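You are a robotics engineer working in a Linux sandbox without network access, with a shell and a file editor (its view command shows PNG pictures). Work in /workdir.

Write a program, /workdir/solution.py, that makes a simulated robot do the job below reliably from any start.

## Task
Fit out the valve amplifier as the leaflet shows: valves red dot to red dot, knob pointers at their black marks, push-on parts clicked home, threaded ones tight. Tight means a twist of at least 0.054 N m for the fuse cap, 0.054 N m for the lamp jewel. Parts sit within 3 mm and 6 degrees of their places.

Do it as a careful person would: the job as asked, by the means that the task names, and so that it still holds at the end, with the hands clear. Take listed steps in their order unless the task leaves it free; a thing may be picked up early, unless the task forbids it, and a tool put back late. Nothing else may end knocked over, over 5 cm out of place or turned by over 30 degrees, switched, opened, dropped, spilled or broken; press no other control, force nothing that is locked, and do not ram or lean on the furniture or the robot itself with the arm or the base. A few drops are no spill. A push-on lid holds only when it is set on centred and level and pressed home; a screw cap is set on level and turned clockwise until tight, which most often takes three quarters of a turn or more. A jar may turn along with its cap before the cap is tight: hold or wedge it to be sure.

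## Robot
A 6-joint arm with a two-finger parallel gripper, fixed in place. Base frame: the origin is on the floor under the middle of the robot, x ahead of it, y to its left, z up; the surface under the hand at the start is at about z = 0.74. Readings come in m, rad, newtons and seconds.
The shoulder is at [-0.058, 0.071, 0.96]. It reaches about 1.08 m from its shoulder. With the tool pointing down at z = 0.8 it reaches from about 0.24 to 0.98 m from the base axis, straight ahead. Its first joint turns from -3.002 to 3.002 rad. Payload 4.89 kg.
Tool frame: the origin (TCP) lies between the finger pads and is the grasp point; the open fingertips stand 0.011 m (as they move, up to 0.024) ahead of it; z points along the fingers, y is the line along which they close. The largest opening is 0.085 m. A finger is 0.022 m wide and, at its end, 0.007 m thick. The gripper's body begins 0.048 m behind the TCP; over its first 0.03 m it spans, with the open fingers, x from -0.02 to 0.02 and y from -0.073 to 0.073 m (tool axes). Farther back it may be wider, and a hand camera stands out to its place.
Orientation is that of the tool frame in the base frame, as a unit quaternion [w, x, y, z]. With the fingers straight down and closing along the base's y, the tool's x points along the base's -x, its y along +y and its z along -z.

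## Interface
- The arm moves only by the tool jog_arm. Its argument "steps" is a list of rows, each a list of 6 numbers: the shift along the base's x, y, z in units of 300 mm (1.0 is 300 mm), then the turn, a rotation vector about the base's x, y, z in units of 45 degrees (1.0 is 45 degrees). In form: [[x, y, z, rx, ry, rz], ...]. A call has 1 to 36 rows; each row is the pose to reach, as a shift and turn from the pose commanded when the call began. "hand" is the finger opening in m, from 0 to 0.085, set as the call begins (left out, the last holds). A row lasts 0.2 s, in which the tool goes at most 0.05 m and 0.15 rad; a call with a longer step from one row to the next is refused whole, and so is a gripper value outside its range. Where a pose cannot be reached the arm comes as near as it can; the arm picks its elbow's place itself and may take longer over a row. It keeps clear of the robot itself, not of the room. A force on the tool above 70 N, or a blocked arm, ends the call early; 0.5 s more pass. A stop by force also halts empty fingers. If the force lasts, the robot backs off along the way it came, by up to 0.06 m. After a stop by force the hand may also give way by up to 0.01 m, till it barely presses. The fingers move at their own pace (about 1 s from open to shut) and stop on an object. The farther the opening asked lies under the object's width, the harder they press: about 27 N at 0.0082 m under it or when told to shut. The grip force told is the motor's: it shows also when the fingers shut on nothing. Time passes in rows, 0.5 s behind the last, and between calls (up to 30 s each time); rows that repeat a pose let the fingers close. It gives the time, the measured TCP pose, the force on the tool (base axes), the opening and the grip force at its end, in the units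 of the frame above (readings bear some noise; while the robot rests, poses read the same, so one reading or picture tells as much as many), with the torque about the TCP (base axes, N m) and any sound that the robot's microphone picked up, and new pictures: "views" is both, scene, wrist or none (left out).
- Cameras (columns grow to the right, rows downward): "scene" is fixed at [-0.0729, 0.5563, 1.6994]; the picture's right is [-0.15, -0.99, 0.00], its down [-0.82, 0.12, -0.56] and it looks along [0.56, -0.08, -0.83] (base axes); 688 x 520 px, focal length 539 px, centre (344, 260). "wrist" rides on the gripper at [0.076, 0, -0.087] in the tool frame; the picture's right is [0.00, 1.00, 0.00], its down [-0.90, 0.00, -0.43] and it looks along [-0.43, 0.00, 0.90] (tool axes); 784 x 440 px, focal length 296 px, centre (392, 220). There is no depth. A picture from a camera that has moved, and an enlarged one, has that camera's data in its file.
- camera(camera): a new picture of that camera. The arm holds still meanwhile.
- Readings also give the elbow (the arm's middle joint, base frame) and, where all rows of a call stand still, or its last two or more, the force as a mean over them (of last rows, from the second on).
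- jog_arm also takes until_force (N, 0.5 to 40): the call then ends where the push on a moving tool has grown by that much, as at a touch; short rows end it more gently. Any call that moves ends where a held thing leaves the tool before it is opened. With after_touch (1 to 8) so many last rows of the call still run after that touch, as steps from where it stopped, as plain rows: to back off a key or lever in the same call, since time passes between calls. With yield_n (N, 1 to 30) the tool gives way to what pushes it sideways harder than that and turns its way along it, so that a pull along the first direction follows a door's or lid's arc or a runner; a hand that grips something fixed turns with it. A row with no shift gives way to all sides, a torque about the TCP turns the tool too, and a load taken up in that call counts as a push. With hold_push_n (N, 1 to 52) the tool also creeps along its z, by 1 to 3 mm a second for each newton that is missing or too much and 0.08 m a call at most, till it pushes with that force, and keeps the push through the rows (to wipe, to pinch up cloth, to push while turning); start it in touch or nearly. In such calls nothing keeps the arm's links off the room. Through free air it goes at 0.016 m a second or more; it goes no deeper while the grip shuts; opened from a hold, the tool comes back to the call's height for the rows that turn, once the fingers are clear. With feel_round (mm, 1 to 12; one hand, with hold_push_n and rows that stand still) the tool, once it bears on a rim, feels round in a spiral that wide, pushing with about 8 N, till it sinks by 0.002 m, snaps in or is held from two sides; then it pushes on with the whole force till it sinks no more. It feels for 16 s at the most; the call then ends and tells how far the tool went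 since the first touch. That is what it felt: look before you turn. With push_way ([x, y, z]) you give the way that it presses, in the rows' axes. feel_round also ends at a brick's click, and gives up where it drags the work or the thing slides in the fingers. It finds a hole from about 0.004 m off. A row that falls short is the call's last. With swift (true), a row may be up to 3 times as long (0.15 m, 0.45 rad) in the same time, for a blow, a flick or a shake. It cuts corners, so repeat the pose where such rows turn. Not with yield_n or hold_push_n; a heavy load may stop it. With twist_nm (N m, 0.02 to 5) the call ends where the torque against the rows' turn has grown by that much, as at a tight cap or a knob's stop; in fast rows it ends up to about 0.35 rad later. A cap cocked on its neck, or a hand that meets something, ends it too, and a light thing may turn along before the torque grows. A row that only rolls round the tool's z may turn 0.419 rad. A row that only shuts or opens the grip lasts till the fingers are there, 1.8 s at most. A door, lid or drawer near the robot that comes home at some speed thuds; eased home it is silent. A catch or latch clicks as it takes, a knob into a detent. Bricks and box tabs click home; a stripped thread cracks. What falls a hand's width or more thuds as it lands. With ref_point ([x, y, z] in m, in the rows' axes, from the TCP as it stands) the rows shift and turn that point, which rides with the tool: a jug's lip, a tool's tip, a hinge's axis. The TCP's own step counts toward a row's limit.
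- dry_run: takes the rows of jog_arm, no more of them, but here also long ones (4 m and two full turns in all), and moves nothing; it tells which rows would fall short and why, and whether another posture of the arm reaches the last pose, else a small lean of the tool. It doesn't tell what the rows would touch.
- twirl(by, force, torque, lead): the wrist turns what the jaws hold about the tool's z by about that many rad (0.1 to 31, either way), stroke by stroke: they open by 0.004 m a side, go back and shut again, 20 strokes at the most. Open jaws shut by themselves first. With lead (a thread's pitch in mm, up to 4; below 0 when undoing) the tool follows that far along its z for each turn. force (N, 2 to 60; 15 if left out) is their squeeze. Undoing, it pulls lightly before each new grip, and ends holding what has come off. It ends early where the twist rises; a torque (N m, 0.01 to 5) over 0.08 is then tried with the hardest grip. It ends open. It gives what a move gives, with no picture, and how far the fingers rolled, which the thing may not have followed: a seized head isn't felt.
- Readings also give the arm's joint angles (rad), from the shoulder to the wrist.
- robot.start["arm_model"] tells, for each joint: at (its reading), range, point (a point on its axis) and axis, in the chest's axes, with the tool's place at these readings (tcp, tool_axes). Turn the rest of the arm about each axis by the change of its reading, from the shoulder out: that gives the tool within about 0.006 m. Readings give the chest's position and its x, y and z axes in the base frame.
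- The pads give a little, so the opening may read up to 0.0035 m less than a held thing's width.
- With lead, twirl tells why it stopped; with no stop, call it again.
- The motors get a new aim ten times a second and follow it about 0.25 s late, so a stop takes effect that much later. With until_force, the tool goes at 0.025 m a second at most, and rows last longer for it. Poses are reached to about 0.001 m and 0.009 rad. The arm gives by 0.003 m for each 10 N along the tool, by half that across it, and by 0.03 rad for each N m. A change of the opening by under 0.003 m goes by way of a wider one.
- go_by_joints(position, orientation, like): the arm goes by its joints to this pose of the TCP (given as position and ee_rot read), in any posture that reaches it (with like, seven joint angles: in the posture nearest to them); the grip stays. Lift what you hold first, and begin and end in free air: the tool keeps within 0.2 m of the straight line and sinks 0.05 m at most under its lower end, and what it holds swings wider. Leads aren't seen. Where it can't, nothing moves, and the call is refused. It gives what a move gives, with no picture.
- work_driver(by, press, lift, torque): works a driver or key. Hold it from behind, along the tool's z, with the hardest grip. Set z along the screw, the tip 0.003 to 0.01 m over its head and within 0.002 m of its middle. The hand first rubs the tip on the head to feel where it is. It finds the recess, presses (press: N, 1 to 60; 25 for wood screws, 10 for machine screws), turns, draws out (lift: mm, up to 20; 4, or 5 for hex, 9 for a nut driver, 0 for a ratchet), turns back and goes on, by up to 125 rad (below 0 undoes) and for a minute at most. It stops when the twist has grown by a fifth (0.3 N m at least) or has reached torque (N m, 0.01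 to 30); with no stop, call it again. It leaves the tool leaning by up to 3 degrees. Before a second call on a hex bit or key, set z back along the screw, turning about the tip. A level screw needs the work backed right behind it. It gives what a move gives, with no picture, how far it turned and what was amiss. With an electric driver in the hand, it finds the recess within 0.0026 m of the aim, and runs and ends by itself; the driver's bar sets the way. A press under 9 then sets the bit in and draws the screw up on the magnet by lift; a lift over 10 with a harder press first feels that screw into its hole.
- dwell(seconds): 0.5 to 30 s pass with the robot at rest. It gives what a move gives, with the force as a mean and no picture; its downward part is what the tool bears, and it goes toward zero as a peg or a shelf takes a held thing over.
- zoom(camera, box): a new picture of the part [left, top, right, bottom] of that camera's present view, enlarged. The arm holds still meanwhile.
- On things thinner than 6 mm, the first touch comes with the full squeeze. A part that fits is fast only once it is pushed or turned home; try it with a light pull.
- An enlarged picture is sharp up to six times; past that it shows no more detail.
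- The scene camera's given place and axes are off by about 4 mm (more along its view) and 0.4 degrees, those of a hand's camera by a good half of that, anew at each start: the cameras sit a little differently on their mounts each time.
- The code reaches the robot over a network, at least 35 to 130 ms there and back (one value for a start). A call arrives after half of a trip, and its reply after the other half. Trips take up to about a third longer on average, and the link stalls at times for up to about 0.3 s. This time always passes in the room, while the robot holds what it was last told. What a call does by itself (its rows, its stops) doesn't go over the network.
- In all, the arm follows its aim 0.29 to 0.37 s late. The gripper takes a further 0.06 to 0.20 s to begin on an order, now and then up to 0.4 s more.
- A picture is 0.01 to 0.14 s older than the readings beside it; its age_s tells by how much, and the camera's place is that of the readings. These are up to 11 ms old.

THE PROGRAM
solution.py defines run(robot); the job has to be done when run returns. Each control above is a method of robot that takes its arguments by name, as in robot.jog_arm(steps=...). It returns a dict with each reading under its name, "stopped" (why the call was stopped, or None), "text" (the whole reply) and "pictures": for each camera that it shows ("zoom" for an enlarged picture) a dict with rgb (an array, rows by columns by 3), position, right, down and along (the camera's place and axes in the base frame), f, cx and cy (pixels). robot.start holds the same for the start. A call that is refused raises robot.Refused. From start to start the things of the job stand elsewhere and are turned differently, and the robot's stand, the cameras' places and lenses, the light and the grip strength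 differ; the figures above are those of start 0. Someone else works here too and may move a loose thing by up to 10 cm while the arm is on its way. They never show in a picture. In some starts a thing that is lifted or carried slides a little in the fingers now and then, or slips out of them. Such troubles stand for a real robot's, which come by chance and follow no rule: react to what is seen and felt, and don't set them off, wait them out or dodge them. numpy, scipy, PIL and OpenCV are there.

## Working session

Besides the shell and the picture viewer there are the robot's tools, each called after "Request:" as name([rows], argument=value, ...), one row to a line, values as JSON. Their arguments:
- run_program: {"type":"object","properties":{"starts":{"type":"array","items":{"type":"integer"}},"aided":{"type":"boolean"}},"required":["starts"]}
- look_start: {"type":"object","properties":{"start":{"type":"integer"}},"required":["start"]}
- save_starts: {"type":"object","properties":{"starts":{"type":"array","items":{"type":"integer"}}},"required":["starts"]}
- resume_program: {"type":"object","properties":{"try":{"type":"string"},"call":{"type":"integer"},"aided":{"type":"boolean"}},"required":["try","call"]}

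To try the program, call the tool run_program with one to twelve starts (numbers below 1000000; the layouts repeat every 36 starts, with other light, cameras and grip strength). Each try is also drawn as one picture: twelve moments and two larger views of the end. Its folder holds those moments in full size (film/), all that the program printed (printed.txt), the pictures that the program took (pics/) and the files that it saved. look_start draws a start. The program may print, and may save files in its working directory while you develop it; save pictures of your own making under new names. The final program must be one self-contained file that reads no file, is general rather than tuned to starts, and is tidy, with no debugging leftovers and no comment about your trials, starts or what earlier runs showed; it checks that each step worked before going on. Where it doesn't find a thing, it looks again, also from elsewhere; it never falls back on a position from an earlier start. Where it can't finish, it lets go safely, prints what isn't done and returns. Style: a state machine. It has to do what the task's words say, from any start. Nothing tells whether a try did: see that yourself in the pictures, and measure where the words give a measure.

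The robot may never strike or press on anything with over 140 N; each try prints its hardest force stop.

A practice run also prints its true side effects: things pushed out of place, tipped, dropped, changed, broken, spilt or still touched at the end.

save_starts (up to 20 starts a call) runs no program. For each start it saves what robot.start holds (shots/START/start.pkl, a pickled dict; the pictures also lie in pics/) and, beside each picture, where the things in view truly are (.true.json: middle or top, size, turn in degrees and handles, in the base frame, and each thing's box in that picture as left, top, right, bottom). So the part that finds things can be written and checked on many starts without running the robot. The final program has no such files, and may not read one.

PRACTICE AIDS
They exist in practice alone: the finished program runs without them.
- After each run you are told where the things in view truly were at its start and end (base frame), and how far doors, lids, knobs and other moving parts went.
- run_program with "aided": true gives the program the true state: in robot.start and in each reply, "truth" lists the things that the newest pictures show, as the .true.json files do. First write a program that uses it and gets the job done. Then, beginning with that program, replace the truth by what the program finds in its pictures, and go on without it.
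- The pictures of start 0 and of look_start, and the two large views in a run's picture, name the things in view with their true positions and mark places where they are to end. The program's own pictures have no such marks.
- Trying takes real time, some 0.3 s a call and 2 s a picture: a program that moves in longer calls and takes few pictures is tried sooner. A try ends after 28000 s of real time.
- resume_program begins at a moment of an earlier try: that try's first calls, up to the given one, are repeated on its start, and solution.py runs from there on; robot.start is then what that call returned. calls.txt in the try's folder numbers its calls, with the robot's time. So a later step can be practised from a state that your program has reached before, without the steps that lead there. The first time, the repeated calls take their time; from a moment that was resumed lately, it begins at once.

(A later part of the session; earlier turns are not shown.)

```bash
cd /workdir; cat dev/src/70_eyes.py; cat dev/src/80_job.py
```

```text
# ---------------------------------------------------------------------------------------------------------------------
# Looking round.

class Eyes:
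    """Takes the hand camera to where things can be seen, and keeps the world up to date."""

    def __init__(self, robot, arm, planner):
        self.robot, self.arm, self.planner, self.world = robot, arm, planner, planner.world
        self.lens, self.gains = np.zeros(7), np.ones(3)
        self.wide = robot.start["pictures"]["wrist"]

    def go(self, goal, opening=None):
        """Takes the empty hand to goal along a clear route."""
        arm = self.arm
        for _ in range(4):
            route = self.planner.route(arm.aim, goal, max(arm.opening, opening or 0))
            if route and arm.follow(route, hand=opening):
                return
            if route and arm.stopped:
                break
            arm.line(shifted(arm.aim, 0.04 * unit(self.planner.roomy_place() - arm.position)), until_force=6)
        raise Trouble("the hand could not get to its place")

    def zoom(self, point, margin, rows=View.FREE_ROWS):
        """An enlarged picture of a point with a margin round it, as far as that is in sight."""
        arm, wide = self.arm, self.wide
        q = (point - arm.position - arm.axes @ CAMERA_PLACE) @ arm.axes @ CAMERA_AXES
        scale = wide["f"] / max(q[2], 0.05)
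        at, size = scale * q[:2] + (wide["cx"], wide["cy"]), np.array([wide["rgb"].shape[1], rows])
        low, high = np.clip(at - scale * margin, 0, size - 40), np.clip(at + scale * margin, 40, size)
        picture = self.robot.zoom(camera="wrist", box=[int(v) for v in (*low, *high)])["pictures"]["zoom"]
        rows = int(picture["cy"] + (rows - wide["cy"]) * picture["f"] / wide["f"])
        return View(picture, self.lens, rows, self.gains)

    def look(self, target, distance, margin, direction=UP, yaw=None):
        """An enlarged picture of target from about this distance and direction, with about this yaw of the hand."""
        yaw, weight = (self.arm.aim[3], 0.1) if yaw is None else (yaw, 1.0)
        pose = self.planner.viewpoint(target, distance, unit(direction), yaw, self.arm.opening, weight)
        if pose is None:
            raise Trouble("there is no clear place to look from")
        self.go(pose)
        return self.zoom(target, margin)

    def overview(self, attempt):
        """Finds the table, the leaflet's easel and the chassis from high above."""
        arm, world, base = self.arm, self.world, self.world.kinematics.shoulder
        scene = View(self.robot.start["pictures"]["scene"], np.zeros(7))
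        seen = table_points([scene, View(self.wide, self.lens, View.FREE_ROWS)], base)
        middle = (seen.mean(0) if len(seen) else arm.position) - base
        ahead = bearing(middle)
        place = base + heading(ahead) * np.clip(np.hypot(*middle[:2]) - 0.2 + 0.05 * (attempt % 3), 0.5, 0.65)
        place[2] = TABLE_Z + 0.52 - 0.05 * (attempt % 2)
        arm.follow([np.r_[place, arm.aim[3:]]], hand=0.04)
        arm.take_usual_posture(place)
        pictures = []
        for turn, tilt in ((0, 0), (0.5, 0.35), (-0.5, 0.35)):
            arm.follow(world.kinematics.unwound(np.r_[place, ahead + turn, tilt]))
            pictures.append(self.robot.camera(camera="wrist")["pictures"]["wrist"])
        views = [View(picture, self.lens, View.FREE_ROWS) for picture in pictures]
        if len(table_points(views, base)) < 8000:
            raise Trouble("the table was not found")
        self.gains = white_balance(views)
        views = [View(picture, self.lens, View.FREE_ROWS, self.gains) for picture in pictures]
        table = find_table(views, base)
        world.table, world.table_half = table
        world.easel, deck = find_easel(views, *table), find_deck(views, *table)
        if deck is None:
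            raise Trouble("the chassis was not found")
        self.find_chassis(deck)

    def find_chassis(self, near):
        """Looks for the chassis near this point, from above and then from the sides."""
        for attempt in range(5):
            view = self.look(near, 0.42, 0.25, UP + 0.3 * (attempt > 0) * heading(attempt * np.pi / 2))
            chassis = find_chassis(view, near)
            if chassis:
                return self.world.move_chassis(chassis)
        raise Trouble("the chassis was not found")

    def calibrate(self):
        """Looks at the chassis' dots from many sides, and fits the chassis' place and the camera's errors to them."""
        world, views = self.world, []
        ahead = bearing(world.chassis.origin - world.kinematics.shoulder)
        for k, turn in enumerate(np.linspace(2.5, -2.5, 8)):
            target = world.chassis.world(((-0.105, 0.085)[k // 2 % 2], -0.03), DECK_Z)
            side = heading(world.chassis.yaw - np.pi / 2 + (-0.9, 0, 0.9)[k % 3])
            views.append(self.look(target, (0.2, 0.3)[k % 2], (0.075, 0.15)[k % 2], UP + 0.3 * side, ahead + turn))
        for search in (18 * MM, 3 * MM):
            sightings = [sighting for view in views for sighting in dot_sightings(view, world.chassis, search)]
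            if len(sightings) < 12:
                raise Trouble("too few of the chassis' dots were seen")
            world.chassis, miss = fit_chassis(sightings, world.chassis, self.lens)
        L('calibration', len(sightings), miss * 1000, self.lens * 1000)
        if miss > 0.4 * MM:
            raise Trouble("the camera could not be calibrated")

    def check_chassis(self, place):
        """Makes sure that the chassis still stands where it stood, near this place on it; else measures it anew."""
        def sightings_at(x, search):
            target = world.chassis.world((np.clip(x, -0.09, 0.08), -0.03), DECK_Z)
            view = self.look(target, 0.25, 0.11, UP + 0.25 * heading(world.chassis.yaw - np.pi / 2))
            return dot_sightings(view, world.chassis, search)

        world = self.world
        misses = [view.on_level(pixel, DECK_Z) - world.chassis.world(DOTS[index], DECK_Z)
                  for view, index, pixel in sightings_at(place[0], 6 * MM)]
        L('   chassis', np.array(misses).reshape(-1, 3)[:, :2] * 1000)
        if len(misses) > 1 and np.linalg.norm(np.median(misses, 0)) < 0.35 * MM:
            return
        if len(misses) < 2:
            self.find_chassis(world.chassis.origin)
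        sightings = [sighting for x in (-1, 0, 1) for sighting in sightings_at(x, 10 * MM)]
        if len({index for _, index, _ in sightings}) < 4:
            raise Trouble("too few of the chassis' dots were seen")
        world.move_chassis(fit_chassis(sightings, world.chassis)[0])
        L('   chassis moved', world.chassis.origin, world.chassis.yaw)

    def survey_views(self, slant):
        """Pictures that between them show each free spot of the table twice, and what may stand on it."""
        world, views = self.world, []
        spots = level_grid(world.table, world.table_half - 0.02, 0.03, TABLE_Z).reshape(-1, 3)
        spots = spots[(world.easel_gap(spots) > 0) & (box_gap(world.chassis, CHASSIS_HALF, DECK_Z, spots) > 0)]
        apart = np.linalg.norm(spots[:, None] - spots, axis=2)
        wanted, target = np.full(len(spots), 2), self.arm.position
        while np.sum(wanted ** 2) > 8 and len(views) < 24:
            best = np.argmax((apart < 0.13) @ wanted ** 2 / (1 + np.linalg.norm((spots - target)[:, :2], axis=1)))
            target = spots[best]
            views.append(self.look(target, 0.4, 0.19, UP + slant * heading(2.4 * len(views))))
            seen = views[-1].shows(spots) & views[-1].shows(spots + 0.08 * UP) | (apart[best] < 0.08)
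            wanted = np.maximum(wanted - seen, 0)
        return views

    def survey(self, kinds):
        """Finds the holders and the loose parts of these kinds, and looks again from other sides if one is missing."""
        world, views = self.world, []
        for slant in (0.12, 0.35):
            views += self.survey_views(slant)
            evidence = Evidence(views, world)
            world.holders = evidence.holders()
            loose = evidence.parts(kinds)
            world.parts = [part for part in world.parts if part.fitted] + loose
            L('survey', len(views), len(world.holders), len(loose), len(kinds))
            if len(loose) == len(kinds):
                return

    def measure(self, part):
        """The part as it shows from close above, tried from up to three places; None if it is not there."""
        for attempt in range(3):
            direction = UP + 0.15 * (attempt > 0) * heading(3.0 * attempt)
            if part.upright:
                view = self.look(part.foot + part.kind.height * UP, 0.2, 0.03, direction)
                found = measure_upright(view, part)
            else:
                found = measure_lying(self.look(part.middle, 0.2, 0.07, direction), part)
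            if found:
                return found
        return None

    def still_there(self, part):
        """A last look between the fingers before they go down."""
        view = self.zoom(part.middle, 0.05, self.wide["rgb"].shape[0])
        return not Evidence([view], self.world).gone(part)


# ---------------------------------------------------------------------------------------------------------------------
# The job.

class Job:
    """A state machine: each state is a method that does one step, checks it and returns the next state."""
    TROUBLES_PER_STEP, TROUBLES_IN_ALL, TRANSFERS_PER_STEP = 4, 10, 9
    YAW_TOLERANCE, PLACE_TOLERANCE = np.radians(3.2), 2.6 * MM
    TIGHT = 0.09  # N m

    def __init__(self, robot):
        self.robot, self.world = robot, World(Kinematics(robot.start))
        self.planner = Planner(self.world)
        self.arm = Arm(robot, self.world.kinematics)
        self.eyes = Eyes(robot, self.arm, self.planner)
        self.todo = list(STEPS)
        self.troubles = self.all_troubles = self.transfers = 0
        self.calibrated = self.surveyed = False
        self.part = self.transfer = None
        self.held = None  # the part between the fingers, in the tool frame
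        self.at_seat = False  # whether the present part has been brought to its seat
        self.screwed = 0  # how far it has been turned there

    def run(self):
        state = self.find_bench
        while state:
            try:
                L('STATE', state.__name__, self.part and self.part.kind.name, 't', self.robot.t, 'call', self.robot.n); self.robot.tag = state.__name__
                state = state()
            except (Trouble, self.robot.Refused) as trouble:
                print(f"Trouble: {trouble}")
                L('TROUBLE', trouble)
                self.troubles, self.all_troubles, self.surveyed = self.troubles + 1, self.all_troubles + 1, False
                state = None if state == self.give_up else self.give_up if self.spent() else self.recover
        for kind, _ in self.todo:
            print(f"Not done: {kind.name}")

    def spent(self):
        return self.troubles > self.TROUBLES_PER_STEP or self.all_troubles > self.TROUBLES_IN_ALL

    def fitted(self):
        """The part of the present step as it should end."""
        kind, place = self.todo[0]
        return Part(kind, self.world.chassis.world(place, DECK_Z + kind.seat), UP, self.world.chassis.yaw, True)

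    def in_hand(self):
        """The held part where it is now."""
        arm, held = self.arm, self.held
        return replace(held, foot=arm.position + arm.axes @ held.foot, axis=arm.axes @ held.axis)

    def update(self, part):
        """Puts this in the place of what was known of the present part."""
        self.world.parts = [other for other in self.world.parts if other is not self.part] + [part]
        self.part = part

    def find_bench(self):
        self.eyes.overview(self.troubles)
        self.eyes.calibrate()
        self.calibrated = True
        return self.choose

    def choose(self):
        if not self.todo:
            return self.finish
        kind, place = self.todo[0]
        self.at_seat = False
        self.eyes.check_chassis(place)
        if not self.surveyed:
            self.eyes.survey([kind for kind, _ in self.todo])
            self.surveyed = True
        loose = sorted((part for part in self.world.parts if part.kind is kind and not part.fitted),
                       key=lambda part: (not part.upright, np.linalg.norm(part.foot - self.fitted().foot)))
        if not loose:
            raise Trouble(f"no {kind.name} was found")
        self.part = loose[self.troubles // 2 % len(loose)]
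        return self.measure

    def measure(self):
        found = self.eyes.measure(self.part)
        if not found:
            raise Trouble(f"the {self.part.kind.name} is not where it was seen")
        self.update(found)
        return self.plan

    def plan(self):
        self.transfers += 1
        if self.transfers > self.TRANSFERS_PER_STEP:
            return self.give_up
        self.transfer = self.planner.next_transfer(self.part, self.fitted())
        if not self.transfer:
            raise Trouble(f"there is no room to grip the {self.part.kind.name}")
        if self.at_seat and self.part.kind.threaded:
            self.transfer.pick = self.transfer.place
        t = self.transfer; L('plan', t.result.fitted, t.result.upright, 'slack', self.planner.slack, t.pick, t.place)
        return self.pick

    def pick(self):
        arm, part, pose, width = self.arm, self.part, self.transfer.pick, self.transfer.width
        self.eyes.go(raised(pose, rise_for(part)), width + self.planner.slack)
        if not self.eyes.still_there(part):
            raise Trouble(f"the {part.kind.name} is no longer in its place")
        if not arm.line(raised(pose, 3 * MM), step=4 * MM, until_force=5):
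            raise Trouble(f"the fingers met something on their way down to the {part.kind.name}")
        arm.line(shifted(arm.aim, pose[:3] - arm.position), step=1 * MM)
        if np.linalg.norm(pose[:3] - arm.position) > 0.9 * MM:
            arm.line(shifted(arm.aim, 0.8 * (pose[:3] - arm.position)), step=1 * MM)
        arm.set_hand(0)
        L('gripped', (arm.position - pose[:3]) * 1000, arm.width, arm.force)
        if abs(arm.width - width) > 2.5 * MM:
            raise Trouble(f"the {part.kind.name} is not between the fingers")
        self.held = replace(part, foot=(part.foot - arm.position) @ arm.axes, axis=part.axis @ arm.axes)
        self.held.foot[1] = (part.foot - pose[:3]) @ tool_axes(pose)[:, 1]  # the fingers have centred it
        if self.at_seat and part.kind.threaded:
            return self.tighten
        if not self.lift(rise_for(part)):
            raise Trouble(f"the {part.kind.name} did not come up")
        return self.carry

    def holding(self):
        return self.held is not None and abs(self.arm.width - self.transfer.width) < 3.5 * MM

    def lift(self, height):
        """Draws the held part up, gently if a thread may have caught it.  Tells whether it came along."""
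        pull = 8 if self.part.kind.threaded else 25
        return self.arm.line(raised(self.arm.aim, height), step=4 * MM, hold=2, until_force=pull) and self.holding()

    def carry(self):
        arm, transfer = self.arm, self.transfer
        self.at_seat, self.screwed = False, 0
        goal = raised(transfer.place, rise_for(transfer.result))
        route = self.planner.route(arm.aim, goal, transfer.width, (self.part,), self.held.spheres())
        if not route or not arm.follow(route) or not self.holding():
            raise Trouble(f"the {self.part.kind.name} could not be carried")
        return self.enter if transfer.result.fitted else self.set_down

    def steer(self, target, tolerance):
        """Brings the held part's foot to target, unless it meets something first."""
        for attempt in range(3):
            error = target - self.in_hand().foot
            L('  steer', error * 1000)
            if np.hypot(*error[:2]) < tolerance * (1 + 0.3 * attempt) and abs(error[2]) < 1 * MM:
                return
            step = np.clip(np.linalg.norm(error) / 6, 0.3 * MM, 4 * MM)
            if not self.arm.line(shifted(self.arm.aim, error * (1 if attempt < 2 else 0.7)), step=step, hold=2,
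                                 until_force=4):
                return

    def depth(self):
        """How far the held part still is over where it should rest."""
        return self.in_hand().foot[2] - self.transfer.result.foot[2]

    def lower(self, force):
        """Lowers the held part slowly until it bears with this force.  Tells whether it does."""
        for _ in range(2):
            way = min(self.depth() + 12 * MM, 36 * MM)
            if way > 1 * MM and not self.arm.line(raised(self.arm.aim, -way), step=0.8 * MM, until_force=force):
                return True
        return False

    def let_go(self):
        self.update(self.transfer.result)
        self.arm.set_hand(self.transfer.width + self.planner.slack)
        self.held = None
        self.arm.line(raised(self.arm.aim, rise_for(self.part)), step=10 * MM)

    def set_down(self):
        self.steer(self.transfer.result.foot + 8 * MM * UP, 1.5 * MM)
        if not self.lower(1.5) or self.depth() > 12 * MM:
            raise Trouble(f"the {self.part.kind.name} did not come to rest on the table")
        L('set down', self.depth() * 1000)
        self.let_go()
        return self.measure if self.surveyed else self.choose

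    def enter(self):
        """Lowers the part to its seat and presses it home, feeling for the way in wherever it bears on a rim."""
        arm, kind, seat = self.arm, self.part.kind, self.transfer.result.foot
        arm.sounds, self.at_seat = "", True
        for _ in range(3):
            if not self.holding():
                raise Trouble(f"the {kind.name} has left the fingers")
            self.steer(seat + (kind.rim - kind.seat + 3.5 * MM) * UP, (0.35 if kind is KNOB else 0.5) * MM)
            for doubt in (1.5 * MM, 8 * MM, 8 * MM):
                if not self.lower(2.5):
                    raise Trouble(f"the {kind.name} met nothing at its seat")
                L('  lowered', (self.in_hand().foot - seat) * 1000, arm.sounds)
                if "snap" in arm.sounds or kind is FUSE and self.depth() < 8 * MM:
                    self.lower(kind.push)
                    return self.release
                inside = arm.feel_round(kind.push)
                L('  felt', inside, (self.in_hand().foot - seat) * 1000, arm.force, arm.sounds)
                if "snap" in arm.sounds:
                    return self.release
                if kind.threaded and self.depth() < doubt:
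                    return self.tighten
                if not inside and self.depth() > 8 * MM:
                    break
            self.lift(kind.rim - kind.seat + 10 * MM - self.depth())
        raise Trouble(f"the {kind.name} does not go into its place")

    def tighten(self):
        """Turns the part clockwise stroke by stroke, within the room that the hand has, until it resists."""
        arm, fitted, opening = self.arm, self.transfer.result, self.transfer.width + STROKE_SLACK
        place, centre = self.transfer.place, fitted.foot + arm.aim[:3] - arm.position
        arm.line(raised(arm.aim, -0.8 * MM))
        skip = self.part, *self.world.under(fitted)
        ahead, behind = self.planner.turning_window(raised(arm.aim, -1.5 * PITCH), centre, opening, skip)
        stroke, enough = min(ahead + behind, 2.8), self.screwed + 8.5 * np.pi
        L('window', ahead, behind)

        def turn(angle, rate=0.14, **options):
            return arm.jog(turned(arm.aim, centre, np.linspace(0, angle, int(abs(angle) / rate) + 2)[1:]), **options)

        while self.screwed < enough and stroke > 0.2:
            yaw = arm.aim[3]
            resists = ahead > 0.1 and not turn(-ahead, twist_nm=0.08)
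            done = wrap(yaw - arm.aim[3])
            L('  stroke', self.screwed + done, (arm.position - fitted.foot) * 1000, arm.force, arm.torque, resists)
            arm.set_hand(opening)
            turn(stroke - ahead + done, hold=1)
            error = turned(place, fitted.foot, [arm.aim[3] - place[3]])[0, :3] - arm.position
            if np.hypot(*error[:2]) > 2.5 * MM:  # the hand has been turning about a point beside the thread
                L('  recentre', error * 1000, arm.force)
                arm.line(shifted(arm.aim, error * (1, 1, 0)), step=1 * MM)
                centre = fitted.foot + arm.aim[:3] - arm.position
            self.screwed, ahead = self.screwed + done, stroke
            sink = min(self.screwed / (2 * np.pi), 2.5) * PITCH - error[2]
            if sink > 0.8 * MM:
                arm.line(raised(arm.aim, -sink), step=1 * MM)
            arm.set_hand(0)
            if not self.holding():
                raise Trouble(f"the {fitted.kind.name} has left the fingers")
            if resists:
                twists, step = [], min(0.09, stroke / 5)
                for _ in range(5):
                    turn(-step, 0.05, hold=2)
                    twists.append(arm.torque[2] - np.cross(fitted.foot - arm.position, arm.force)[2])
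                L('  twists', np.array(twists))
                self.screwed, ahead = self.screwed + 5 * step, ahead - 5 * step
                if np.mean(sorted(twists)[2:]) > self.TIGHT:
                    if self.screwed < 1.5 * np.pi:
                        raise Trouble(f"the {fitted.kind.name} jams on its thread")
                    return self.release
        raise Trouble(f"the {fitted.kind.name} does not get tight")

    def release(self):
        self.let_go()
        return self.verify if self.part.kind.keyed else self.next_step

    def verify(self):
        """Looks whether the part sits and points as it should.  If not, it is pulled out and fitted again."""
        fitted, found = self.part, self.eyes.measure(self.part)
        if not found:
            fitted.fitted = False
            raise Trouble(f"the {fitted.kind.name} does not show in its place")
        L('verify', fitted.kind.name, (found.foot - fitted.foot) * 1000, np.degrees(wrap(found.yaw - fitted.yaw)))
        if (abs(wrap(found.yaw - fitted.yaw)) < self.YAW_TOLERANCE
                and np.linalg.norm(found.foot - fitted.foot) < self.PLACE_TOLERANCE):
            return self.next_step
        self.update(replace(found, fitted=False))
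        self.eyes.check_chassis(self.todo[0][1])
        return self.plan

    def next_step(self):
        self.todo.pop(0)
        self.troubles = self.transfers = 0
        return self.choose

    def still_holding(self):
        if self.held:
            self.arm.set_hand(0)
        return self.holding()

    def withdraw(self):
        """Opens the fingers a little and draws them up."""
        self.held = None
        if self.arm.opening == 0:
            self.arm.set_hand(self.transfer.width + self.planner.slack)
        self.arm.line(raised(self.arm.aim, 0.05), step=5 * MM, until_force=8)

    def recover(self):
        """Frees the hand, so that the step can begin anew with a fresh look."""
        arm = self.arm
        if not self.calibrated:
            return self.find_bench
        was_held = self.held is not None
        if self.still_holding() and self.lift(0.04):
            part = self.in_hand()
            part.axis = UP if part.upright else unit(part.axis * (1, 1, 0))
            transfer = self.planner.set_aside(self.part, Transfer(arm.aim, arm.aim, self.transfer.width, part))
            if not transfer:
                return self.give_up
            self.transfer = transfer
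            return self.carry
        self.withdraw()
        if was_held and self.at_seat:
            self.update(replace(self.fitted(), fitted=False))
            return self.measure
        return self.choose

    def give_up(self):
        """Rests a held part on whatever is under it, and takes the hand away."""
        if self.still_holding():
            for _ in range(12):
                if not self.arm.line(raised(self.arm.aim, -30 * MM), step=2 * MM, until_force=3):
                    break
        self.withdraw()
        return None

    def finish(self):
        self.eyes.look(self.world.chassis.origin, 0.35, 0.2)
        return None


def run(robot):
    Job(robot).run()
```

```bash
cd /workdir; cat dev/src/55_find.py dev/src/60_measure.py; sed -n 108,131p dev/src/20_world.py
```

```text
# ---------------------------------------------------------------------------------------------------------------------
# Finding the loose things: each guess of a thing's place is scored by the colours that its surface would cover.

UNSEEN, GROUND, TAN, BROWN, RED, WHITE, GREY, BLACK = range(8)
GLASS, CHROME, DARK, BARE = (WHITE, GREY), (WHITE, GREY, BLACK, RED), (GREY, BLACK), ()
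PROFILES = {  # colours, and the (radius, height) in mm of the line that sweeps out that piece of surface
    SMALL: [(GLASS, [(10.5, 7), (10.5, 44)]), (CHROME, [(10, 44), (8.5, 48.5), (5, 51), (0, 52)])],
    OUTPUT: [((BLACK, GROUND), [(16, 13), (16, 37)]), (GLASS, [(14.2, 38), (14.2, 72)]),
             (CHROME, [(13.7, 72), (12, 78), (7, 82.4), (0, 84)])],
    RECTIFIER: [((BROWN, GROUND), [(16, 13), (16, 38)]), (GLASS, [(15.6, 38), (15.6, 90)]),
                (CHROME, [(15, 90), (13, 96), (8, 100.3), (0, 102)])],
    SHIELD: [(GLASS, [(14.3, 58), (12, 58)]), ((WHITE,), [(12, 58), (6, 58)]), (DARK, [(6, 58), (0, 58)]),
             (BARE, [(22, 58), (18, 58)])],
    FUSE: [((*GLASS, GROUND), [(3, 26), (3, 32)]), (GLASS, [(2.7, 32), (0, 32)]), (BARE, [(9, 22.5), (7, 22.5)])],
    CAP: [((GREY,), [(8, 22), (0, 22)]), (BARE, [(15, 22), (12, 22)])],
    JEWEL: [(GLASS, [(9.6, 11), (8, 11)]), ((RED, GROUND), [(7.5, 12), (4, 16), (0, 17)]),
            (BARE, [(15, 11), (12, 11)])],
    KNOB: [((TAN,), [(11, 3), (6, 5), (6, 15), (0, 15)])]}
VALVES = SMALL, OUTPUT, RECTIFIER
SUNK = {SMALL: 13 * MM, OUTPUT: 20 * MM, RECTIFIER: 20 * MM, FUSE: 22 * MM}  # how deep a part stands in a holder


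def colour_names(view):
    light, warm, yellow = view.colours(0.7)
    cloth = view.table_mask() > 0
    shade = light / np.median(light[cloth] if cloth.sum() > 500 else light / 2)
    return np.uint8(np.select(
        [shade < 0.42, (warm > 0.72) & (shade > 0.9), (warm > 0.33) & (yellow < 0.45 * warm),
         (warm > 0.36) & (yellow < warm), yellow > 0.18 + 0.2 * np.maximum(warm, 0), warm > 0.25, shade > 1.5],
        [BLACK, RED, GROUND, BROWN, TAN, GROUND, WHITE], GREY))


def votes(colours):
    """What each colour says for a surface that should show one of these.  Mirrored ground says nothing."""
    table = np.full(8, -0.3)
    table[[GROUND, TAN]] = -1
    if colours is BARE:
        table = np.where(np.isin(range(8), (GROUND, TAN, BLACK)), 0.0, -1.0)
    table[list(colours)], table[UNSEEN] = 1, 0
    table[GROUND] = min(table[GROUND], 0)
    return table


@dataclass
class Skin:
    """Samples of a thing's surface in its own frame: points, normals as long as their areas in mm², and votes."""
    points: np.ndarray
    normals: np.ndarray
    votes: np.ndarray

    @classmethod
    def of_part(cls, kind, sunk=0.0):
        samples = []
        for colours, line in PROFILES[kind]:
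            for a, b in zip(np.array(line[:-1], float), np.array(line[1:], float)):
                rings = int(np.ceil(np.linalg.norm(b - a) / min(5, kind.radius / 3 / MM)))
                dr, dz = (b - a) / rings
                for ring in range(rings):
                    radius, z = a + (b - a) * (ring + 0.5) / rings
                    for out in heading(np.pi / 6 * (np.arange(12) + ring / 2)) if z * MM > sunk else ():
                        samples.append(((radius * out + z * UP) * MM, (dz * out - dr * UP) * radius * np.pi / 6,
                                        votes(colours)))
        return cls(*map(np.array, zip(*samples)))

    @classmethod
    def of_holder(cls):
        half = np.r_[World.HOLDER_HALF, (HOLDER_Z - TABLE_Z) / 2] / MM
        samples, ticks = [], [np.linspace(-h, h, 2 * n + 1)[1::2] for h, n in zip(half, (47, 14, 5))]
        for axis, sign in ((0, 1), (0, -1), (1, 1), (1, -1), (2, 1)):
            face = np.stack(np.meshgrid(*ticks[:axis], [sign * half[axis]], *ticks[axis + 1:]), -1).reshape(-1, 3)
            normal = np.eye(3)[axis] * sign * 4 * np.prod(half) / half[axis] / len(face)
            samples += [((point + half[2] * UP) * MM, normal, votes((TAN,))) for point in face]
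        return cls(*map(np.array, zip(*samples)))


def stance(yaws, lying):
    """Rotation matrices of things that stand with these yaws, or lie with their tops toward these headings."""
    ahead = heading(yaws)
    left, up = np.cross(UP, ahead), np.broadcast_to(UP, ahead.shape)
    return np.stack([left, up, ahead] if lying else [ahead, left, up], -1)


class Evidence:
    """The colour names of several views, with all that is already accounted for struck out."""

    def __init__(self, views, world):
        self.views, self.world = views, world
        self.names = [colour_names(view) for view in views]
        signs = np.array([(-1, -1), (1, -1), (1, 1), (-1, 1)])
        for view, names in zip(views, self.names):
            pixels = np.stack(np.indices(names.shape)[::-1], -1) + 0.5
            beyond = np.any(abs(world.table.local(view.on_level(pixels, TABLE_Z))) > world.table_half - 4 * MM, -1)
            names[beyond & (names != GROUND) | (view.rays(pixels)[..., 2] > -0.3)] = UNSEEN
        self.strike([world.chassis.world(signs * (CHASSIS_HALF + 2 * MM), z) for z in (TABLE_Z, DECK_Z)])
        for x, y, half_x, half_y, height in TRANSFORMERS:
            self.strike([world.chassis.world((x, y) + signs * (half_x, half_y), z) for z in (DECK_Z, DECK_Z + height)])
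        half = World.EASEL_HALF + 12 * MM
        self.strike([world.easel.world(signs * half, TABLE_Z),
                     world.easel.world(signs * half * (0.3, 1) + (0.6 * half[0], 0), TABLE_Z + World.EASEL_HEIGHT)])

    def strike(self, corners, was=range(8), becomes=UNSEEN):
        for view, names in zip(self.views, self.names):
            outline = np.int32(np.clip(view.pixels(np.vstack(corners)), -9000, 9000))
            inside = cv2.fillConvexPoly(np.zeros_like(names), cv2.convexHull(outline), 1) > 0
            names[inside & np.isin(names, was)] = becomes

    def strike_part(self, part):
        side = unit(np.cross(part.axis, [1, 1, 1]))
        angles = np.arange(16)[:, None] * np.pi / 8
        ring = (part.kind.radius + 2 * MM) * (np.cos(angles) * side + np.sin(angles) * np.cross(part.axis, side))
        self.strike([part.foot + ring, part.foot + ring + part.axis * part.kind.height], range(TAN, 8))

    def look_up(self, index, points, image):
        columns, rows = np.moveaxis(np.int32(np.clip(self.views[index].pixels(points), -1, 9000) + 1) - 1, -1, 0)
        inside = (columns >= 0) & (columns < image.shape[1]) & (rows >= 0) & (rows < image.shape[0])
        return np.where(inside, image[rows * inside, columns * inside], UNSEEN)

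    def filled(self, points):
        """Whether something shows near these points in the views that see them."""
        shown = empty = np.zeros(len(points), int)
        for index, names in enumerate(self.names):
            near = cv2.dilate(np.uint8((names > GROUND) & (names < BLACK)), np.ones((9, 9))) * TAN
            found = self.look_up(index, points, np.where(near, near, np.minimum(names, GROUND)))
            shown, empty = shown + (found == TAN), empty + (found == GROUND)
        return shown > 2 * empty

    def scores(self, skin, feet, axes):
        """The votes for each guess, summed by area over all views, and the area that was there to vote."""
        total, area = np.zeros((2, len(feet)))
        for index, view in enumerate(self.views):
            at = view.pixels(feet)
            near = np.flatnonzero(np.all((at > -150) & (at < np.add(view.rgb.shape[1::-1], 150)), 1))
            names = self.look_up(index, feet[near, None] + skin.points @ axes[near].transpose(0, 2, 1), self.names[index])
            toward = np.einsum("nij,ni->nj", axes[near], unit(view.position - feet[near] - skin.points.mean(0)[2] * UP))
            weights = np.maximum(toward @ skin.normals.T, 0) * (names != UNSEEN)
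            total[near] += np.sum(weights * skin.votes[np.arange(len(skin.votes)), names], 1)
            area[near] += weights @ (skin.votes[:, GROUND] < 0)
        return total, area

    def polish(self, skin, foot, yaw, lying, turning):
        """The best guess near the given one: its score, area, foot and yaw."""
        moves = np.stack(np.meshgrid([0, -1, 1], [0, -1, 1], [0, -1, 1] if turning else [0]), -1).reshape(-1, 3)
        pivot = skin.points.mean(0)[2] if lying else 0
        step = 4
        for _ in range(30):
            yaws = yaw + moves[:, 2] * step * 0.015
            feet = foot + moves * (step * MM, step * MM, 0) + pivot * (heading(yaw) - heading(yaws))
            total, area = self.scores(skin, feet, stance(yaws, lying))
            best = np.argmax(total)
            foot, yaw, step = feet[best], yaws[best], step if best else step / 2
            if step < 0.5:
                break
        return total[best], area[best], foot, yaw

    def holders(self):
        """The frames of the wooden holders.  Their wood then counts as ground."""
        points = level_grid(self.world.table, self.world.table_half, 2 * MM, HOLDER_Z)
        names = np.array([self.look_up(index, points, names) for index, names in enumerate(self.names)])
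        wood = np.uint8(np.sum(names == TAN, 0) > np.sum(names == GROUND, 0))
        wood = cv2.morphologyEx(wood, cv2.MORPH_CLOSE, np.ones((3, 3)))
        spots = points[::4, ::4][cv2.blur(np.float32(wood), (25, 25))[::4, ::4] > 0.35]
        skin, holders = Skin.of_holder(), []
        sparse = Skin(skin.points[::23], skin.normals[::23], skin.votes[::23])
        feet, yaws = np.repeat(spots * (1, 1, 0) + TABLE_Z * UP, 18, 0), np.tile(YAWS[:18], len(spots))
        while len(feet) and len(holders) < 4:
            best = np.argmax(self.scores(sparse, feet, stance(yaws, False))[0])
            total, area, foot, yaw = self.polish(skin, feet[best], yaws[best], False, True)
            if total < max(2500, 0.35 * area):
                break
            holders.append(Frame(foot, yaw))
            corners = np.array([(-1, -1), (1, -1), (1, 1), (-1, 1)]) * (World.HOLDER_HALF + 4 * MM)
            self.strike([holders[-1].world(corners, z) for z in (TABLE_Z, HOLDER_Z)], (TAN,), GROUND)
        return holders

    def guesses(self, kind, spots):
        """(skin, feet, yaws, lying) for each way in which a part of this kind may rest at these spots of the table."""
        clear = np.ones(len(spots), bool)
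        for holder in self.world.holders:
            clear &= np.any(abs(holder.local(spots)) > World.HOLDER_HALF, 1)
            if kind in SUNK:
                line = level_grid(holder, (85 * MM, 2 * MM), 1 * MM, HOLDER_Z - SUNK[kind]).reshape(-1, 3)
                line = line[self.filled(line + (kind.height - 2 * MM) * UP)]
                yield Skin.of_part(kind, SUNK[kind]), line, np.zeros(len(line)), False
        spots, skin = spots[clear], Skin.of_part(kind)
        feet = spots[self.filled(spots + (kind.height - 2 * MM) * UP)]
        yield skin, feet, np.zeros(len(feet)), False
        if kind in VALVES:
            middles = spots[::2] + kind.radius * UP
            middles = middles[self.filled(middles + kind.radius * UP) & self.filled(middles)]
            yaws = np.tile(YAWS[::2], len(middles))
            feet = np.repeat(middles, len(YAWS[::2]), 0) - 0.6 * kind.height * heading(yaws)
            likely = self.filled(feet + 0.4 * kind.height * heading(yaws)) & self.filled(feet + 0.8 * kind.height * heading(yaws))
            yield skin, feet[likely], yaws[likely], True

    def gone(self, part):
        """Whether the views show bare ground where this part should be."""
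        sunk = HOLDER_Z - part.foot[2] if part.upright and part.foot[2] > TABLE_Z + 2 * MM else 0
        axes = stance(bearing(part.axis[None]), not part.upright)
        total, area = self.scores(Skin.of_part(part.kind, sunk), part.foot[None], axes)
        L('   hover', total, area)
        return total[0] < -0.35 * area[0]

    def parts(self, wanted):
        """Loose parts of the wanted kinds (listed once for each that is missing), the most evident first."""
        pool, wanted, found = [], list(wanted), []
        spots = level_grid(self.world.table, self.world.table_half, 3 * MM, TABLE_Z).reshape(-1, 3)
        for part in self.world.parts:
            if part.fitted:
                self.strike_part(part)
        for kind in dict.fromkeys(wanted):
            for skin, feet, yaws, lying in self.guesses(kind, spots):
                total, area = self.scores(skin, feet, stance(yaws, lying))
                while len(total) and total.max() > 0:
                    best = np.argmax(total)
                    if total[best] > 0.15 * area[best]:
                        pool.append((kind, skin, lying, *self.polish(skin, feet[best], yaws[best], lying, lying)[2:]))
                    total[np.linalg.norm(feet - feet[best], axis=1) < kind.radius + 0.2 * kind.height * lying + 3 * MM] = 0
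        while pool:
            total, area = np.array([self.scores(skin, foot[None], stance(np.array([yaw]), lying))
                                    for _, skin, lying, foot, yaw in pool])[..., 0].T
            least = np.array([0.4 * np.pi * (min(kind.radius, 11 * MM) / MM) ** 2 for kind, *_ in pool])
            good = (total > 0.4 * area) & (total > least)
            if not good.any():
                break
            best = np.argmax(good * total * np.minimum(total / np.maximum(area, 1), 1))
            kind, _, lying, foot, yaw = pool[best]
            found.append(Part(kind, foot, heading(yaw) if lying else UP))
            L('   found', kind.name, foot, lying, total[best], area[best])
            self.strike_part(found[-1])
            wanted.remove(kind)
            pool = [guess for guess, ok in zip(pool, good) if ok and guess[0] in wanted]
        return found


# ---------------------------------------------------------------------------------------------------------------------
# Measuring an upright part from close by: its outlines are matched with the picture's edges.

def ring(z, radius):
    """An outline: its height, and points with their normals as complex numbers, in mm."""
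    normals = np.exp(1j * np.linspace(0, 2 * np.pi, 30 + int(12 * radius), endpoint=False))
    return z, radius * normals, normals


def strokes(z, *ends):
    """An outline of straight strokes, and of their mirror images in the part's y axis."""
    points = [np.linspace(a, b, int(2 * abs(b - a)) + 1) for a, b in ends]
    normals = np.concatenate([np.full(len(p), 1j * (b - a) / abs(b - a)) for p, (a, b) in zip(points, ends)])
    points = np.concatenate(points)
    return z, np.r_[points, -points.conj()], np.r_[normals, -normals.conj()]


OUTLINES = {
    SMALL: [ring(44.5, 10.35), ring(53, 1.75), ring(53, 1.2)],
    OUTPUT: [ring(72.5, 14.15)],
    RECTIFIER: [ring(90.5, 15.6)],
    SHIELD: [ring(58, 5.9), ring(58, 12.95), ring(57, 14.2)],
    FUSE: [ring(31.5, 3.05)],
    CAP: [ring(22, 7.45)],
    JEWEL: [ring(11, 9.5), ring(11, 7.8)],
    KNOB: [ring(2.5, 10.95), strokes(15, (0.8 + 0j, 0.8 + 15.8j), (0j, 0.8 + 0j), (15.8j, 0.8 + 15.8j)),
           strokes(14.5, (-13j, 4 - 13j), (4.5 - 12.5j, 5.2 - 5j), (5 + 5j, 1.4 + 16j))]}
DOME_DOTS = {SMALL: (7.7 * MM, 49.8 * MM), OUTPUT: (10 * MM, 80.8 * MM), RECTIFIER: (11.7 * MM, 98.3 * MM)}  # radius, height
GLASS_TUBES = {SMALL: (10.5, 7, 44), OUTPUT: (14.2, 38, 72), RECTIFIER: (15.6, 38, 90)}  # radius, from, to in mm
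FINE, SEARCH, LEAST_QUALITY = 0.1 * MM, 7 * MM, 0.38


def edge_field(view, middle, z, half):
    """Edges on a level patch, as complex numbers whose angle is twice the edge's normal."""
    patch = view.sample(level_grid(Frame(middle, 0), half, FINE, z))
    smooth = cv2.GaussianBlur(np.log(patch + 12), (0, 0), 1.5)
    slope = np.gradient(smooth, axis=1) + 1j * np.gradient(smooth, axis=0)
    edges = np.nan_to_num(np.mean(slope ** 2, 2))
    return 2 * edges / (abs(edges) + 0.012 ** 2) ** 0.85


def match_outlines(view, outlines, origin, yaws, search):
    """The origin (within search of the given one) and yaw at which outlines fit the edges best, and how well."""
    reach = int((max(abs(points).max() for _, points, _ in outlines) + 1) * MM / FINE)
    room = int(round(search / FINE))
    fields = [edge_field(view, origin, origin[2] + z * MM, (reach + room) * FINE) for z, _, _ in outlines]
    best = origin, 0.0, -np.inf
    for yaw in yaws:
        score = 0
        for edges, (_, points, normals) in zip(fields, outlines):
            kernel, at = np.zeros((2 * reach + 1,) * 2, complex), points * np.exp(1j * yaw) * MM / FINE
            np.add.at(kernel, (reach + np.int32(at.imag.round()), reach + np.int32(at.real.round())),
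                      (normals * np.exp(1j * yaw)) ** 2)
            score += cv2.matchTemplate(np.float32(np.dstack([edges.real, edges.imag])),
                                       np.float32(np.dstack([kernel.real, kernel.imag])), cv2.TM_CCORR)
        score = cv2.GaussianBlur(score, (0, 0), 0.8) / sum(len(points) for _, points, _ in outlines)
        row, column = np.unravel_index(np.argmax(score), score.shape)
        if score[row, column] > best[2]:
            best = origin + np.array([column - room, row - room, 0]) * FINE, yaw, score[row, column]
    return best


def dome_dot_yaw(view, kind, foot):
    """The yaw of an upright valve from the red dot on its dome, or None."""
    radius, height = DOME_DOTS[kind]
    points = level_grid(Frame(foot, 0), radius + 4 * MM, FINE, foot[2] + height)
    off = abs(np.linalg.norm((points - foot)[..., :2], axis=-1) - radius)
    rgb = np.nan_to_num(view.sample(points))
    red = cv2.GaussianBlur(rgb[..., 0] - 1.6 * rgb[..., 1:].max(-1), (0, 0), 1.5)
    core = cv2.GaussianBlur(red, (0, 0), 8) * (off < 1 * MM)
    peak = np.unravel_index(np.argmax(core), core.shape)
    dot = (red > 0.4 * core[peak]) & (np.linalg.norm(points - points[peak], axis=-1) < 4.5 * MM)
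    if core[peak] < 12 or not 12 < dot.sum() * (FINE / MM) ** 2 < 32:
        return None
    return wrap(bearing(points[dot].mean(0) - foot) + np.pi / 2)


def pointer_yaw(view, foot):
    """The rough yaw of a knob: the way in which a dark line runs between light flanks."""
    yaws = np.radians(np.arange(0, 360, 3))
    best = -np.inf, foot, 0.0
    for shift in level_grid(Frame(np.zeros(3), 0), 1.5 * MM, 0.75 * MM, 0).reshape(-1, 3):
        middle = foot + shift + KNOB.height * UP + np.linspace(1.5, 11, 12)[:, None, None] * MM * heading(yaws + np.pi / 2)
        line, left, right, tail = (np.nan_to_num(view.sample(points, view.rgb[..., 1])).mean(0) for points in (
            middle, middle + 1.7 * MM * heading(yaws), middle - 1.7 * MM * heading(yaws),
            middle - 12.5 * MM * heading(yaws + np.pi / 2)))
        score = np.minimum(np.minimum(left, right), tail) - line
        if score.max() > best[0]:
            best = score.max(), foot + shift, yaws[np.argmax(score)]
    return best[1:]


def measure_upright(view, part):
    """The upright part as this view shows it near its supposed place, or None."""
    kind, outlines, yaw = part.kind, OUTLINES[part.kind], 0.0
    if kind is KNOB:
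        foot, yaw = pointer_yaw(view, match_outlines(view, outlines[:1], part.foot, [0], SEARCH)[0])
        foot, yaw, _ = match_outlines(view, outlines, foot, yaw + np.radians(np.arange(-9, 10, 1.5)), 2 * MM)
        foot, yaw, quality = match_outlines(view, outlines, foot, yaw + np.radians(np.arange(-1.2, 1.3, 0.4)), 0.5 * MM)
    else:
        foot, _, quality = match_outlines(view, outlines, part.foot, [0], SEARCH)
    if kind in VALVES:
        yaw = dome_dot_yaw(view, kind, foot)
    L('   quality', kind.name, quality, yaw)
    return replace(part, foot=foot, yaw=yaw) if quality > LEAST_QUALITY and yaw is not None else None


def measure_lying(view, part):
    """The same for a valve that lies: its glass gives its place, and its foot is at the end where pins show."""
    radius, low, high = GLASS_TUBES[part.kind]
    end = (high - low) / 2 * 1j
    outlines = [strokes(0, (radius - end, radius + end)),
                strokes(0.75 * radius, *((0.4 * radius + y, 0.85 * radius + y) for y in (-end, end)))]
    offset = (low + high) / 2 * MM
    yaws = bearing(part.axis) - np.pi / 2 + np.radians(np.arange(-12, 13, 1.5))
    middle, yaw, quality = match_outlines(view, outlines, part.foot + offset * part.axis, yaws, 12 * MM)

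    def stripes(axis):
        place = Frame(middle + (3.5 * MM - offset + (part.kind is not SMALL) * 5 * MM) * axis, yaw)
        patch = view.sample(level_grid(place, (0.7 * part.kind.radius, 2 * MM), 0.25 * MM, middle[2]))
        return abs(np.diff(np.nan_to_num(patch[..., 1]).mean(0))).sum()

    axis = max(heading(yaw + np.array([0.5, -0.5]) * np.pi), key=stripes)
    L('   quality', part.kind.name, quality, stripes(axis), stripes(-axis))
    return replace(part, foot=middle - offset * axis, axis=axis) if quality > LEAST_QUALITY else None
            if len(near):
                gap[near] = np.minimum(gap[near], distance(points[near]) - radii[near])
        return gap

    def clearance(self, poses, opening, skip=(), load=None, leeway=0):
        """Least distance of arm, hand and load (spheres in the tool frame) at each pose; -1 when out of reach."""
        ok, _, arm = self.kinematics.solve(poses, leeway)
        spheres = hand_spheres(opening) if load is None else np.vstack([hand_spheres(opening), load])
        hand = poses[ok, None, :3] + spheres[:, :3] @ tool_axes(poses[ok]).transpose(0, 2, 1)
        points = np.concatenate([hand, arm[ok]], 1).reshape(-1, 3)
        radii = np.r_[spheres[:, 3], np.full(arm.shape[1], 0.05)]
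        every = np.tile(radii, ok.sum())
        over_table = points[:, 2] - every - TABLE_Z
        gap = np.minimum(self.gap(points, every, skip), np.where(over_table > 0.7 * MM, over_table, -0.1))
        result = np.full(len(poses), -1.0)
        result[ok] = gap.reshape(-1, len(radii)).min(1)
        return result

    def path_clearance(self, waypoints, opening, skip=(), load=None):
        poses = np.vstack([waypoints[0]] + [between(a, b, 12 * MM, 0.1) for a, b in zip(waypoints, waypoints[1:])])
        ok, roll, _ = self.kinematics.solve(poses, 1)
        if not ok[1:].all() or abs(np.diff(roll)).max() > 1:
            return -1.0
        return self.clearance(poses[1:], opening, skip, load, 1).min()
```

```bash
cd /workdir; cat dev/rec.py dev/expC.py dev/build.sh dev/ana2.py dev/sub.py dev/load.py; ls runs | tail -30; cat runs/027_start308/log.txt; cat runs/027_start308/calls.txt | cut -c1-300
```

```text
# ================================================= DEV ONLY =========================================================
import pickle, time, traceback
LOG = open('log.txt', 'w')
def L(*a):
    print(*[np.round(x, 4).tolist() if isinstance(x, (np.ndarray, np.floating, float)) else x for x in a], file=LOG, flush=True)
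KINDS = {k.name: k for k in (SMALL, SHIELD, OUTPUT, RECTIFIER, FUSE, CAP, JEWEL, KNOB)}
def extra(r):
    skip = ('time', 'position', 'ee_rot', 'force', 'ft_torque', 'grip_width', 'gripper_force', 'joint angles', 'elbow', 'chest', 'joints allow', 'mean force', 'stops so far', 'truth')
    return ' | '.join(l.split('; the commanded pose now')[0] for l in r['text'].split('\n') if l and not l.startswith(skip))
BUDGET, T0 = 2100, time.time()
class OutOfTime(Exception): pass
class Rec:
    """Counts calls, keeps the truth and what each picture was for."""
    def __init__(s, robot):
        s.r, s.n, s.start, s.Refused = robot, 0, robot.start, robot.Refused
        s.pics, s.tag, s.truth, s.last, s.t = [], '', robot.start.get('truth', []), robot.start, 0
    def __getattr__(s, name):
        def call(**kw):
            if s.t > BUDGET or s.n > 1800 or time.time() - T0 > 1.1 * BUDGET + 500: raise OutOfTime()
            r = getattr(s.r, name)(**kw); s.n += 1
            if 'position' in r: s.last = r; s.t = r['time']
            if r.get('pictures'):
                s.truth = r.get('truth', [])
                for k, p in r['pictures'].items():
                    s.pics.append(dict(n=s.n, cam=k, tag=s.tag, truth=s.truth, meta={a: b for a, b in p.items() if a != 'rgb'},
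                                       tool={a: s.last[a] for a in ('position', 'ee_rot', 'grip_width')}))
            if name != 'dry_run' and not r.get('pictures') and (r.get('stopped') or extra(r)): L('   call', s.n, 't', s.t, s.tag, extra(r))
            return r
        return call
    def save(s, **more):
        pickle.dump(dict(pics=s.pics, **more), open('rec.pkl', 'wb'))
def part_of(t):
    k = KINDS[t['name']]; c = np.array(t['centre']); y = np.radians(t['yaw'])
    if t['tilt'] > 20: return Part(k, c - heading(y - np.pi / 2) * k.height / 2, heading(y - np.pi / 2))
    foot = np.r_[c[:2], t['foot_top_z'][0]]
    if k is KNOB: foot = foot - 0.0024 * heading(y + np.pi / 2)
    return Part(k, foot, yaw=y)
def seen_things(rec, first=0):
    th = {}
    for p in rec.pics[first:]:
        for t in p['truth']: th[(t['name'], tuple(t['centre']))] = t
    return list(th.values())
def part_of(t):
    k = KINDS[t['name']]; c = np.array(t['centre']); y = np.radians(t['yaw'])
    if t['tilt'] > 20: return Part(k, c - heading(y - np.pi / 2) * k.height / 2, heading(y - np.pi / 2))
    foot = np.r_[c[:2], t['foot_top_z'][0]]
    if k is KNOB: foot = foot - 0.0024 * heading(y + np.pi / 2)
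    return Part(k, foot, yaw=y)
_survey = Eyes.survey
def survey(s, kinds):
    s.robot.tag = 'survey'; return _survey(s, kinds)
Eyes.survey = survey
_overview = Eyes.overview
def overview(s, a):
    s.robot.tag = 'overview'; _overview(s, a); s.robot.tag = 'calib'
Eyes.overview = overview
def run(robot):
    rec = Rec(robot); job = Job(rec); world = job.world
    try: job.run()
    except Exception:
        L(traceback.format_exc()); print(traceback.format_exc()[-300:])
    rec.save(lens=job.eyes.lens, chassis=world.chassis and (world.chassis.origin, world.chassis.yaw), table=world.table and (world.table.origin, world.table.yaw, world.table_half), base=world.kinematics.shoulder)
#!/bin/bash
# build.sh [extra files...] : concatenates dev/src/*.py (+ extras) into solution.py
cd /workdir; cat dev/src/[0-8]*.py "$@" > solution.py; python3 -m py_compile solution.py && wc -l solution.py
import glob,re,sys,numpy as np
# compact per-part summary of the logs of the new Job
for f in sorted(glob.glob(f'runs/{sys.argv[1]}/log.txt')):
    out='== '+f.split('/')[1]; name=None
    for l in open(f):
        w=l.split()
        def vec(): return eval(re.search(r'\[.*?\]',l)[0])
        if l.startswith('calibration'): out+=f' cal {w[1]} {w[2]}'
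        elif l.startswith('survey'): out+=f' SURVEY({w[1]}v {w[3]}/{w[4]})'
        elif l.startswith('STATE pick'): out+=' | '+''.join(x[:3] for x in w[2:4])
        elif l.startswith('plan'):
            v=re.findall(r'\[.*?\]',l); t=np.degrees(eval(v[1])[4]); pre=('' if w[1]=='True' else '~stage' if w[2]=='True' else '~flat')+(f'~{t:.0f}' if abs(t)>1 else ''); out+=' '+pre if pre else ''
        elif l.startswith('  lowered'): out+=f' L{vec()[2]:.0f}'+('*' if 'snap' in l else '')
        elif l.startswith('  felt'): v=vec(); out+=f" F{'' if w[1]=='True' else '!NO'}{v[2]:.0f}"+(f'({np.hypot(*v[:2]):.1f})' if np.hypot(*v[:2])>1.6 else '')+('*' if 'snap' in l else '')
        elif l.startswith('  stroke') and 'True' in l: out+=f' T{float(w[1]):.1f}'
        elif l.startswith('  twists'): out+=f':{np.mean(sorted(vec())[2:]):.2f}'
        elif l.startswith('verify'):
            v=vec(); y=float(w[-1]); out+=f' V({np.hypot(*v[:2]):.1f},{y:.0f})' if np.hypot(*v[:2])>1 or abs(y)>2 else ''
        elif l.startswith('TROUBLE') or 'chassis moved' in l or 'Error' in l: out+=' !!'+l.strip()[:70]
        elif 'heard' in l and 'call' in l and re.search('thud|crack|crash|break|shatter',l): out+=' !!'+l.split('heard')[1][:30].strip()
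        elif l.startswith('STATE finish'): out+=f' DONE t={w[-3]}'
    print(out)
def sub(f,*pairs):
    f='/workdir/dev/'+f; s=open(f).read()
    for a,b in zip(pairs[::2],pairs[1::2]):
        assert a in s,(f,a); s=s.replace(a,b)
    open(f,'w').write(s)
def cut(f,a,b,new):
    f='/workdir/dev/'+f; s=open(f).read(); i=s.index(a); j=s.index(b,i) if b else len(s)
    open(f,'w').write(s[:i]+new+s[j:])
import glob,pickle,numpy as np,cv2,sys,os,types,json
src=''.join(open(f).read() for f in sorted(glob.glob('/workdir/dev/src/[0-8]*.py')))
open('/workdir/dev/lib.py','w').write(src) if not os.path.exists('/workdir/dev/lib.py') or open('/workdir/dev/lib.py').read()!=src else None
import lib; LINES=[]; lib.L=lambda *a: LINES.append(a)
from lib import *
KINDS={k.name:k for k in (SMALL,SHIELD,OUTPUT,RECTIFIER,FUSE,CAP,JEWEL,KNOB)}
class Run:
        s.path=path; s.d=pickle.load(open(path+'/rec.pkl','rb')); s.lens=np.array(s.d['lens'])
        files=[f for f in sorted(glob.glob(path+'/pics/*.png'),key=lambda f:int(os.path.basename(f).split('_')[0])) if not os.path.basename(f).startswith('000_')]
        s.pics=s.d['pics']
        assert len(files)==len(s.pics),(path,len(files),len(s.pics))
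        for p,f in zip(s.pics,files): p['file']=f
        if s.d.get('table'): s.table=Frame(*s.d['table'][:2]); s.half=s.d['table'][2]
        if s.d.get('chassis'): s.chassis=Frame(*s.d['chassis'])
        s.base=s.d['base']
        s.f0=[p['meta']['f'] for p in s.pics if p['cam']=='wrist'][0]
        s.gains=1; ov=s.views('overview')[:3]
        if ov: s.gains=white_balance(ov)
    def view(s,p,rows=View.FREE_ROWS):
        m=dict(p['meta'],rgb=cv2.imread(p['file'])[...,::-1])
        v=View(m,s.lens,int(m['cy']+(rows-220)*m['f']/s.f0),s.gains); v.rec=p
        return v
    def views(s,tag,**k): return [s.view(p,**k) for p in s.pics if p['tag']==tag]
    def things(s,tags=('overview','calib','survey')):
        th={}
        for p in s.pics:
            if p['tag'] in tags:
                for t in p['truth']: th[(t['name'],tuple(t['centre']))]=t
        return list(th.values())
def runs(pat): return [Run(os.path.dirname(f)) for f in sorted(glob.glob(f'/workdir/runs/{pat}/rec.pkl'))]
def draw(v,im,pts,col=(0,255,0),closed=True):
    cv2.polylines(im,[np.int32(np.clip(v.pixels(pts)-0.5,-3000,3000)*16)],closed,col,1,cv2.LINE_AA,4)
def sheet(ims,cols,out='/workdir/view/a.png',scale=1):
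    ims=[cv2.resize(np.uint8(np.clip(np.nan_to_num(i),0,255)),None,fx=scale,fy=scale,interpolation=cv2.INTER_AREA) for i in ims]
    ims=[np.dstack([i]*3) if i.ndim==2 else i for i in ims]
    H=max(i.shape[0] for i in ims);W=max(i.shape[1] for i in ims)
    M=np.zeros(((len(ims)+cols-1)//cols*H,cols*W,3),np.uint8)
    for k,i in enumerate(ims): M[k//cols*H:k//cols*H+i.shape[0],k%cols*W:k%cols*W+i.shape[1]]=i
    cv2.imwrite(out,M[...,::-1])
020_start239
020_start242
020_start247
020_start251
022_start247
025_start231
026_start236
026_start247
026_start270
026_start271
026_start273
026_start276
026_start277
026_start279
026_start280
026_start281
026_start282
026_start291
027_start286
027_start289
027_start293
027_start295
027_start296
027_start297
027_start299
027_start301
027_start308
027_start310
027_start320
027_start323
STATE find_bench None t 0 call 0
TROUBLE it found no way there; nothing moved
STATE recover None t 3.1 call 1
STATE find_bench None t 3.1 call 1
TROUBLE it found no way there; nothing moved
STATE recover None t 4.6 call 2
STATE find_bench None t 4.6 call 2
TROUBLE it found no way there; nothing moved
STATE recover None t 6.1 call 3
STATE find_bench None t 6.1 call 3
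TROUBLE it found no way there; nothing moved
STATE recover None t 7.6 call 4
STATE find_bench None t 7.6 call 4
TROUBLE it found no way there; nothing moved
STATE give_up None t 9.1 call 5
   call 6 t 11.4 give_up out of reach, approached as far as the arm can: row 8 (row 8: joint 3 at its end (1 is at the shoulder); short by 0.006 m and 0.0 rad)
1 3.1 s jog_arm
2 4.6 s jog_arm
3 6.1 s jog_arm
4 7.6 s jog_arm
5 9.1 s jog_arm
6 11.4 s jog_arm
```

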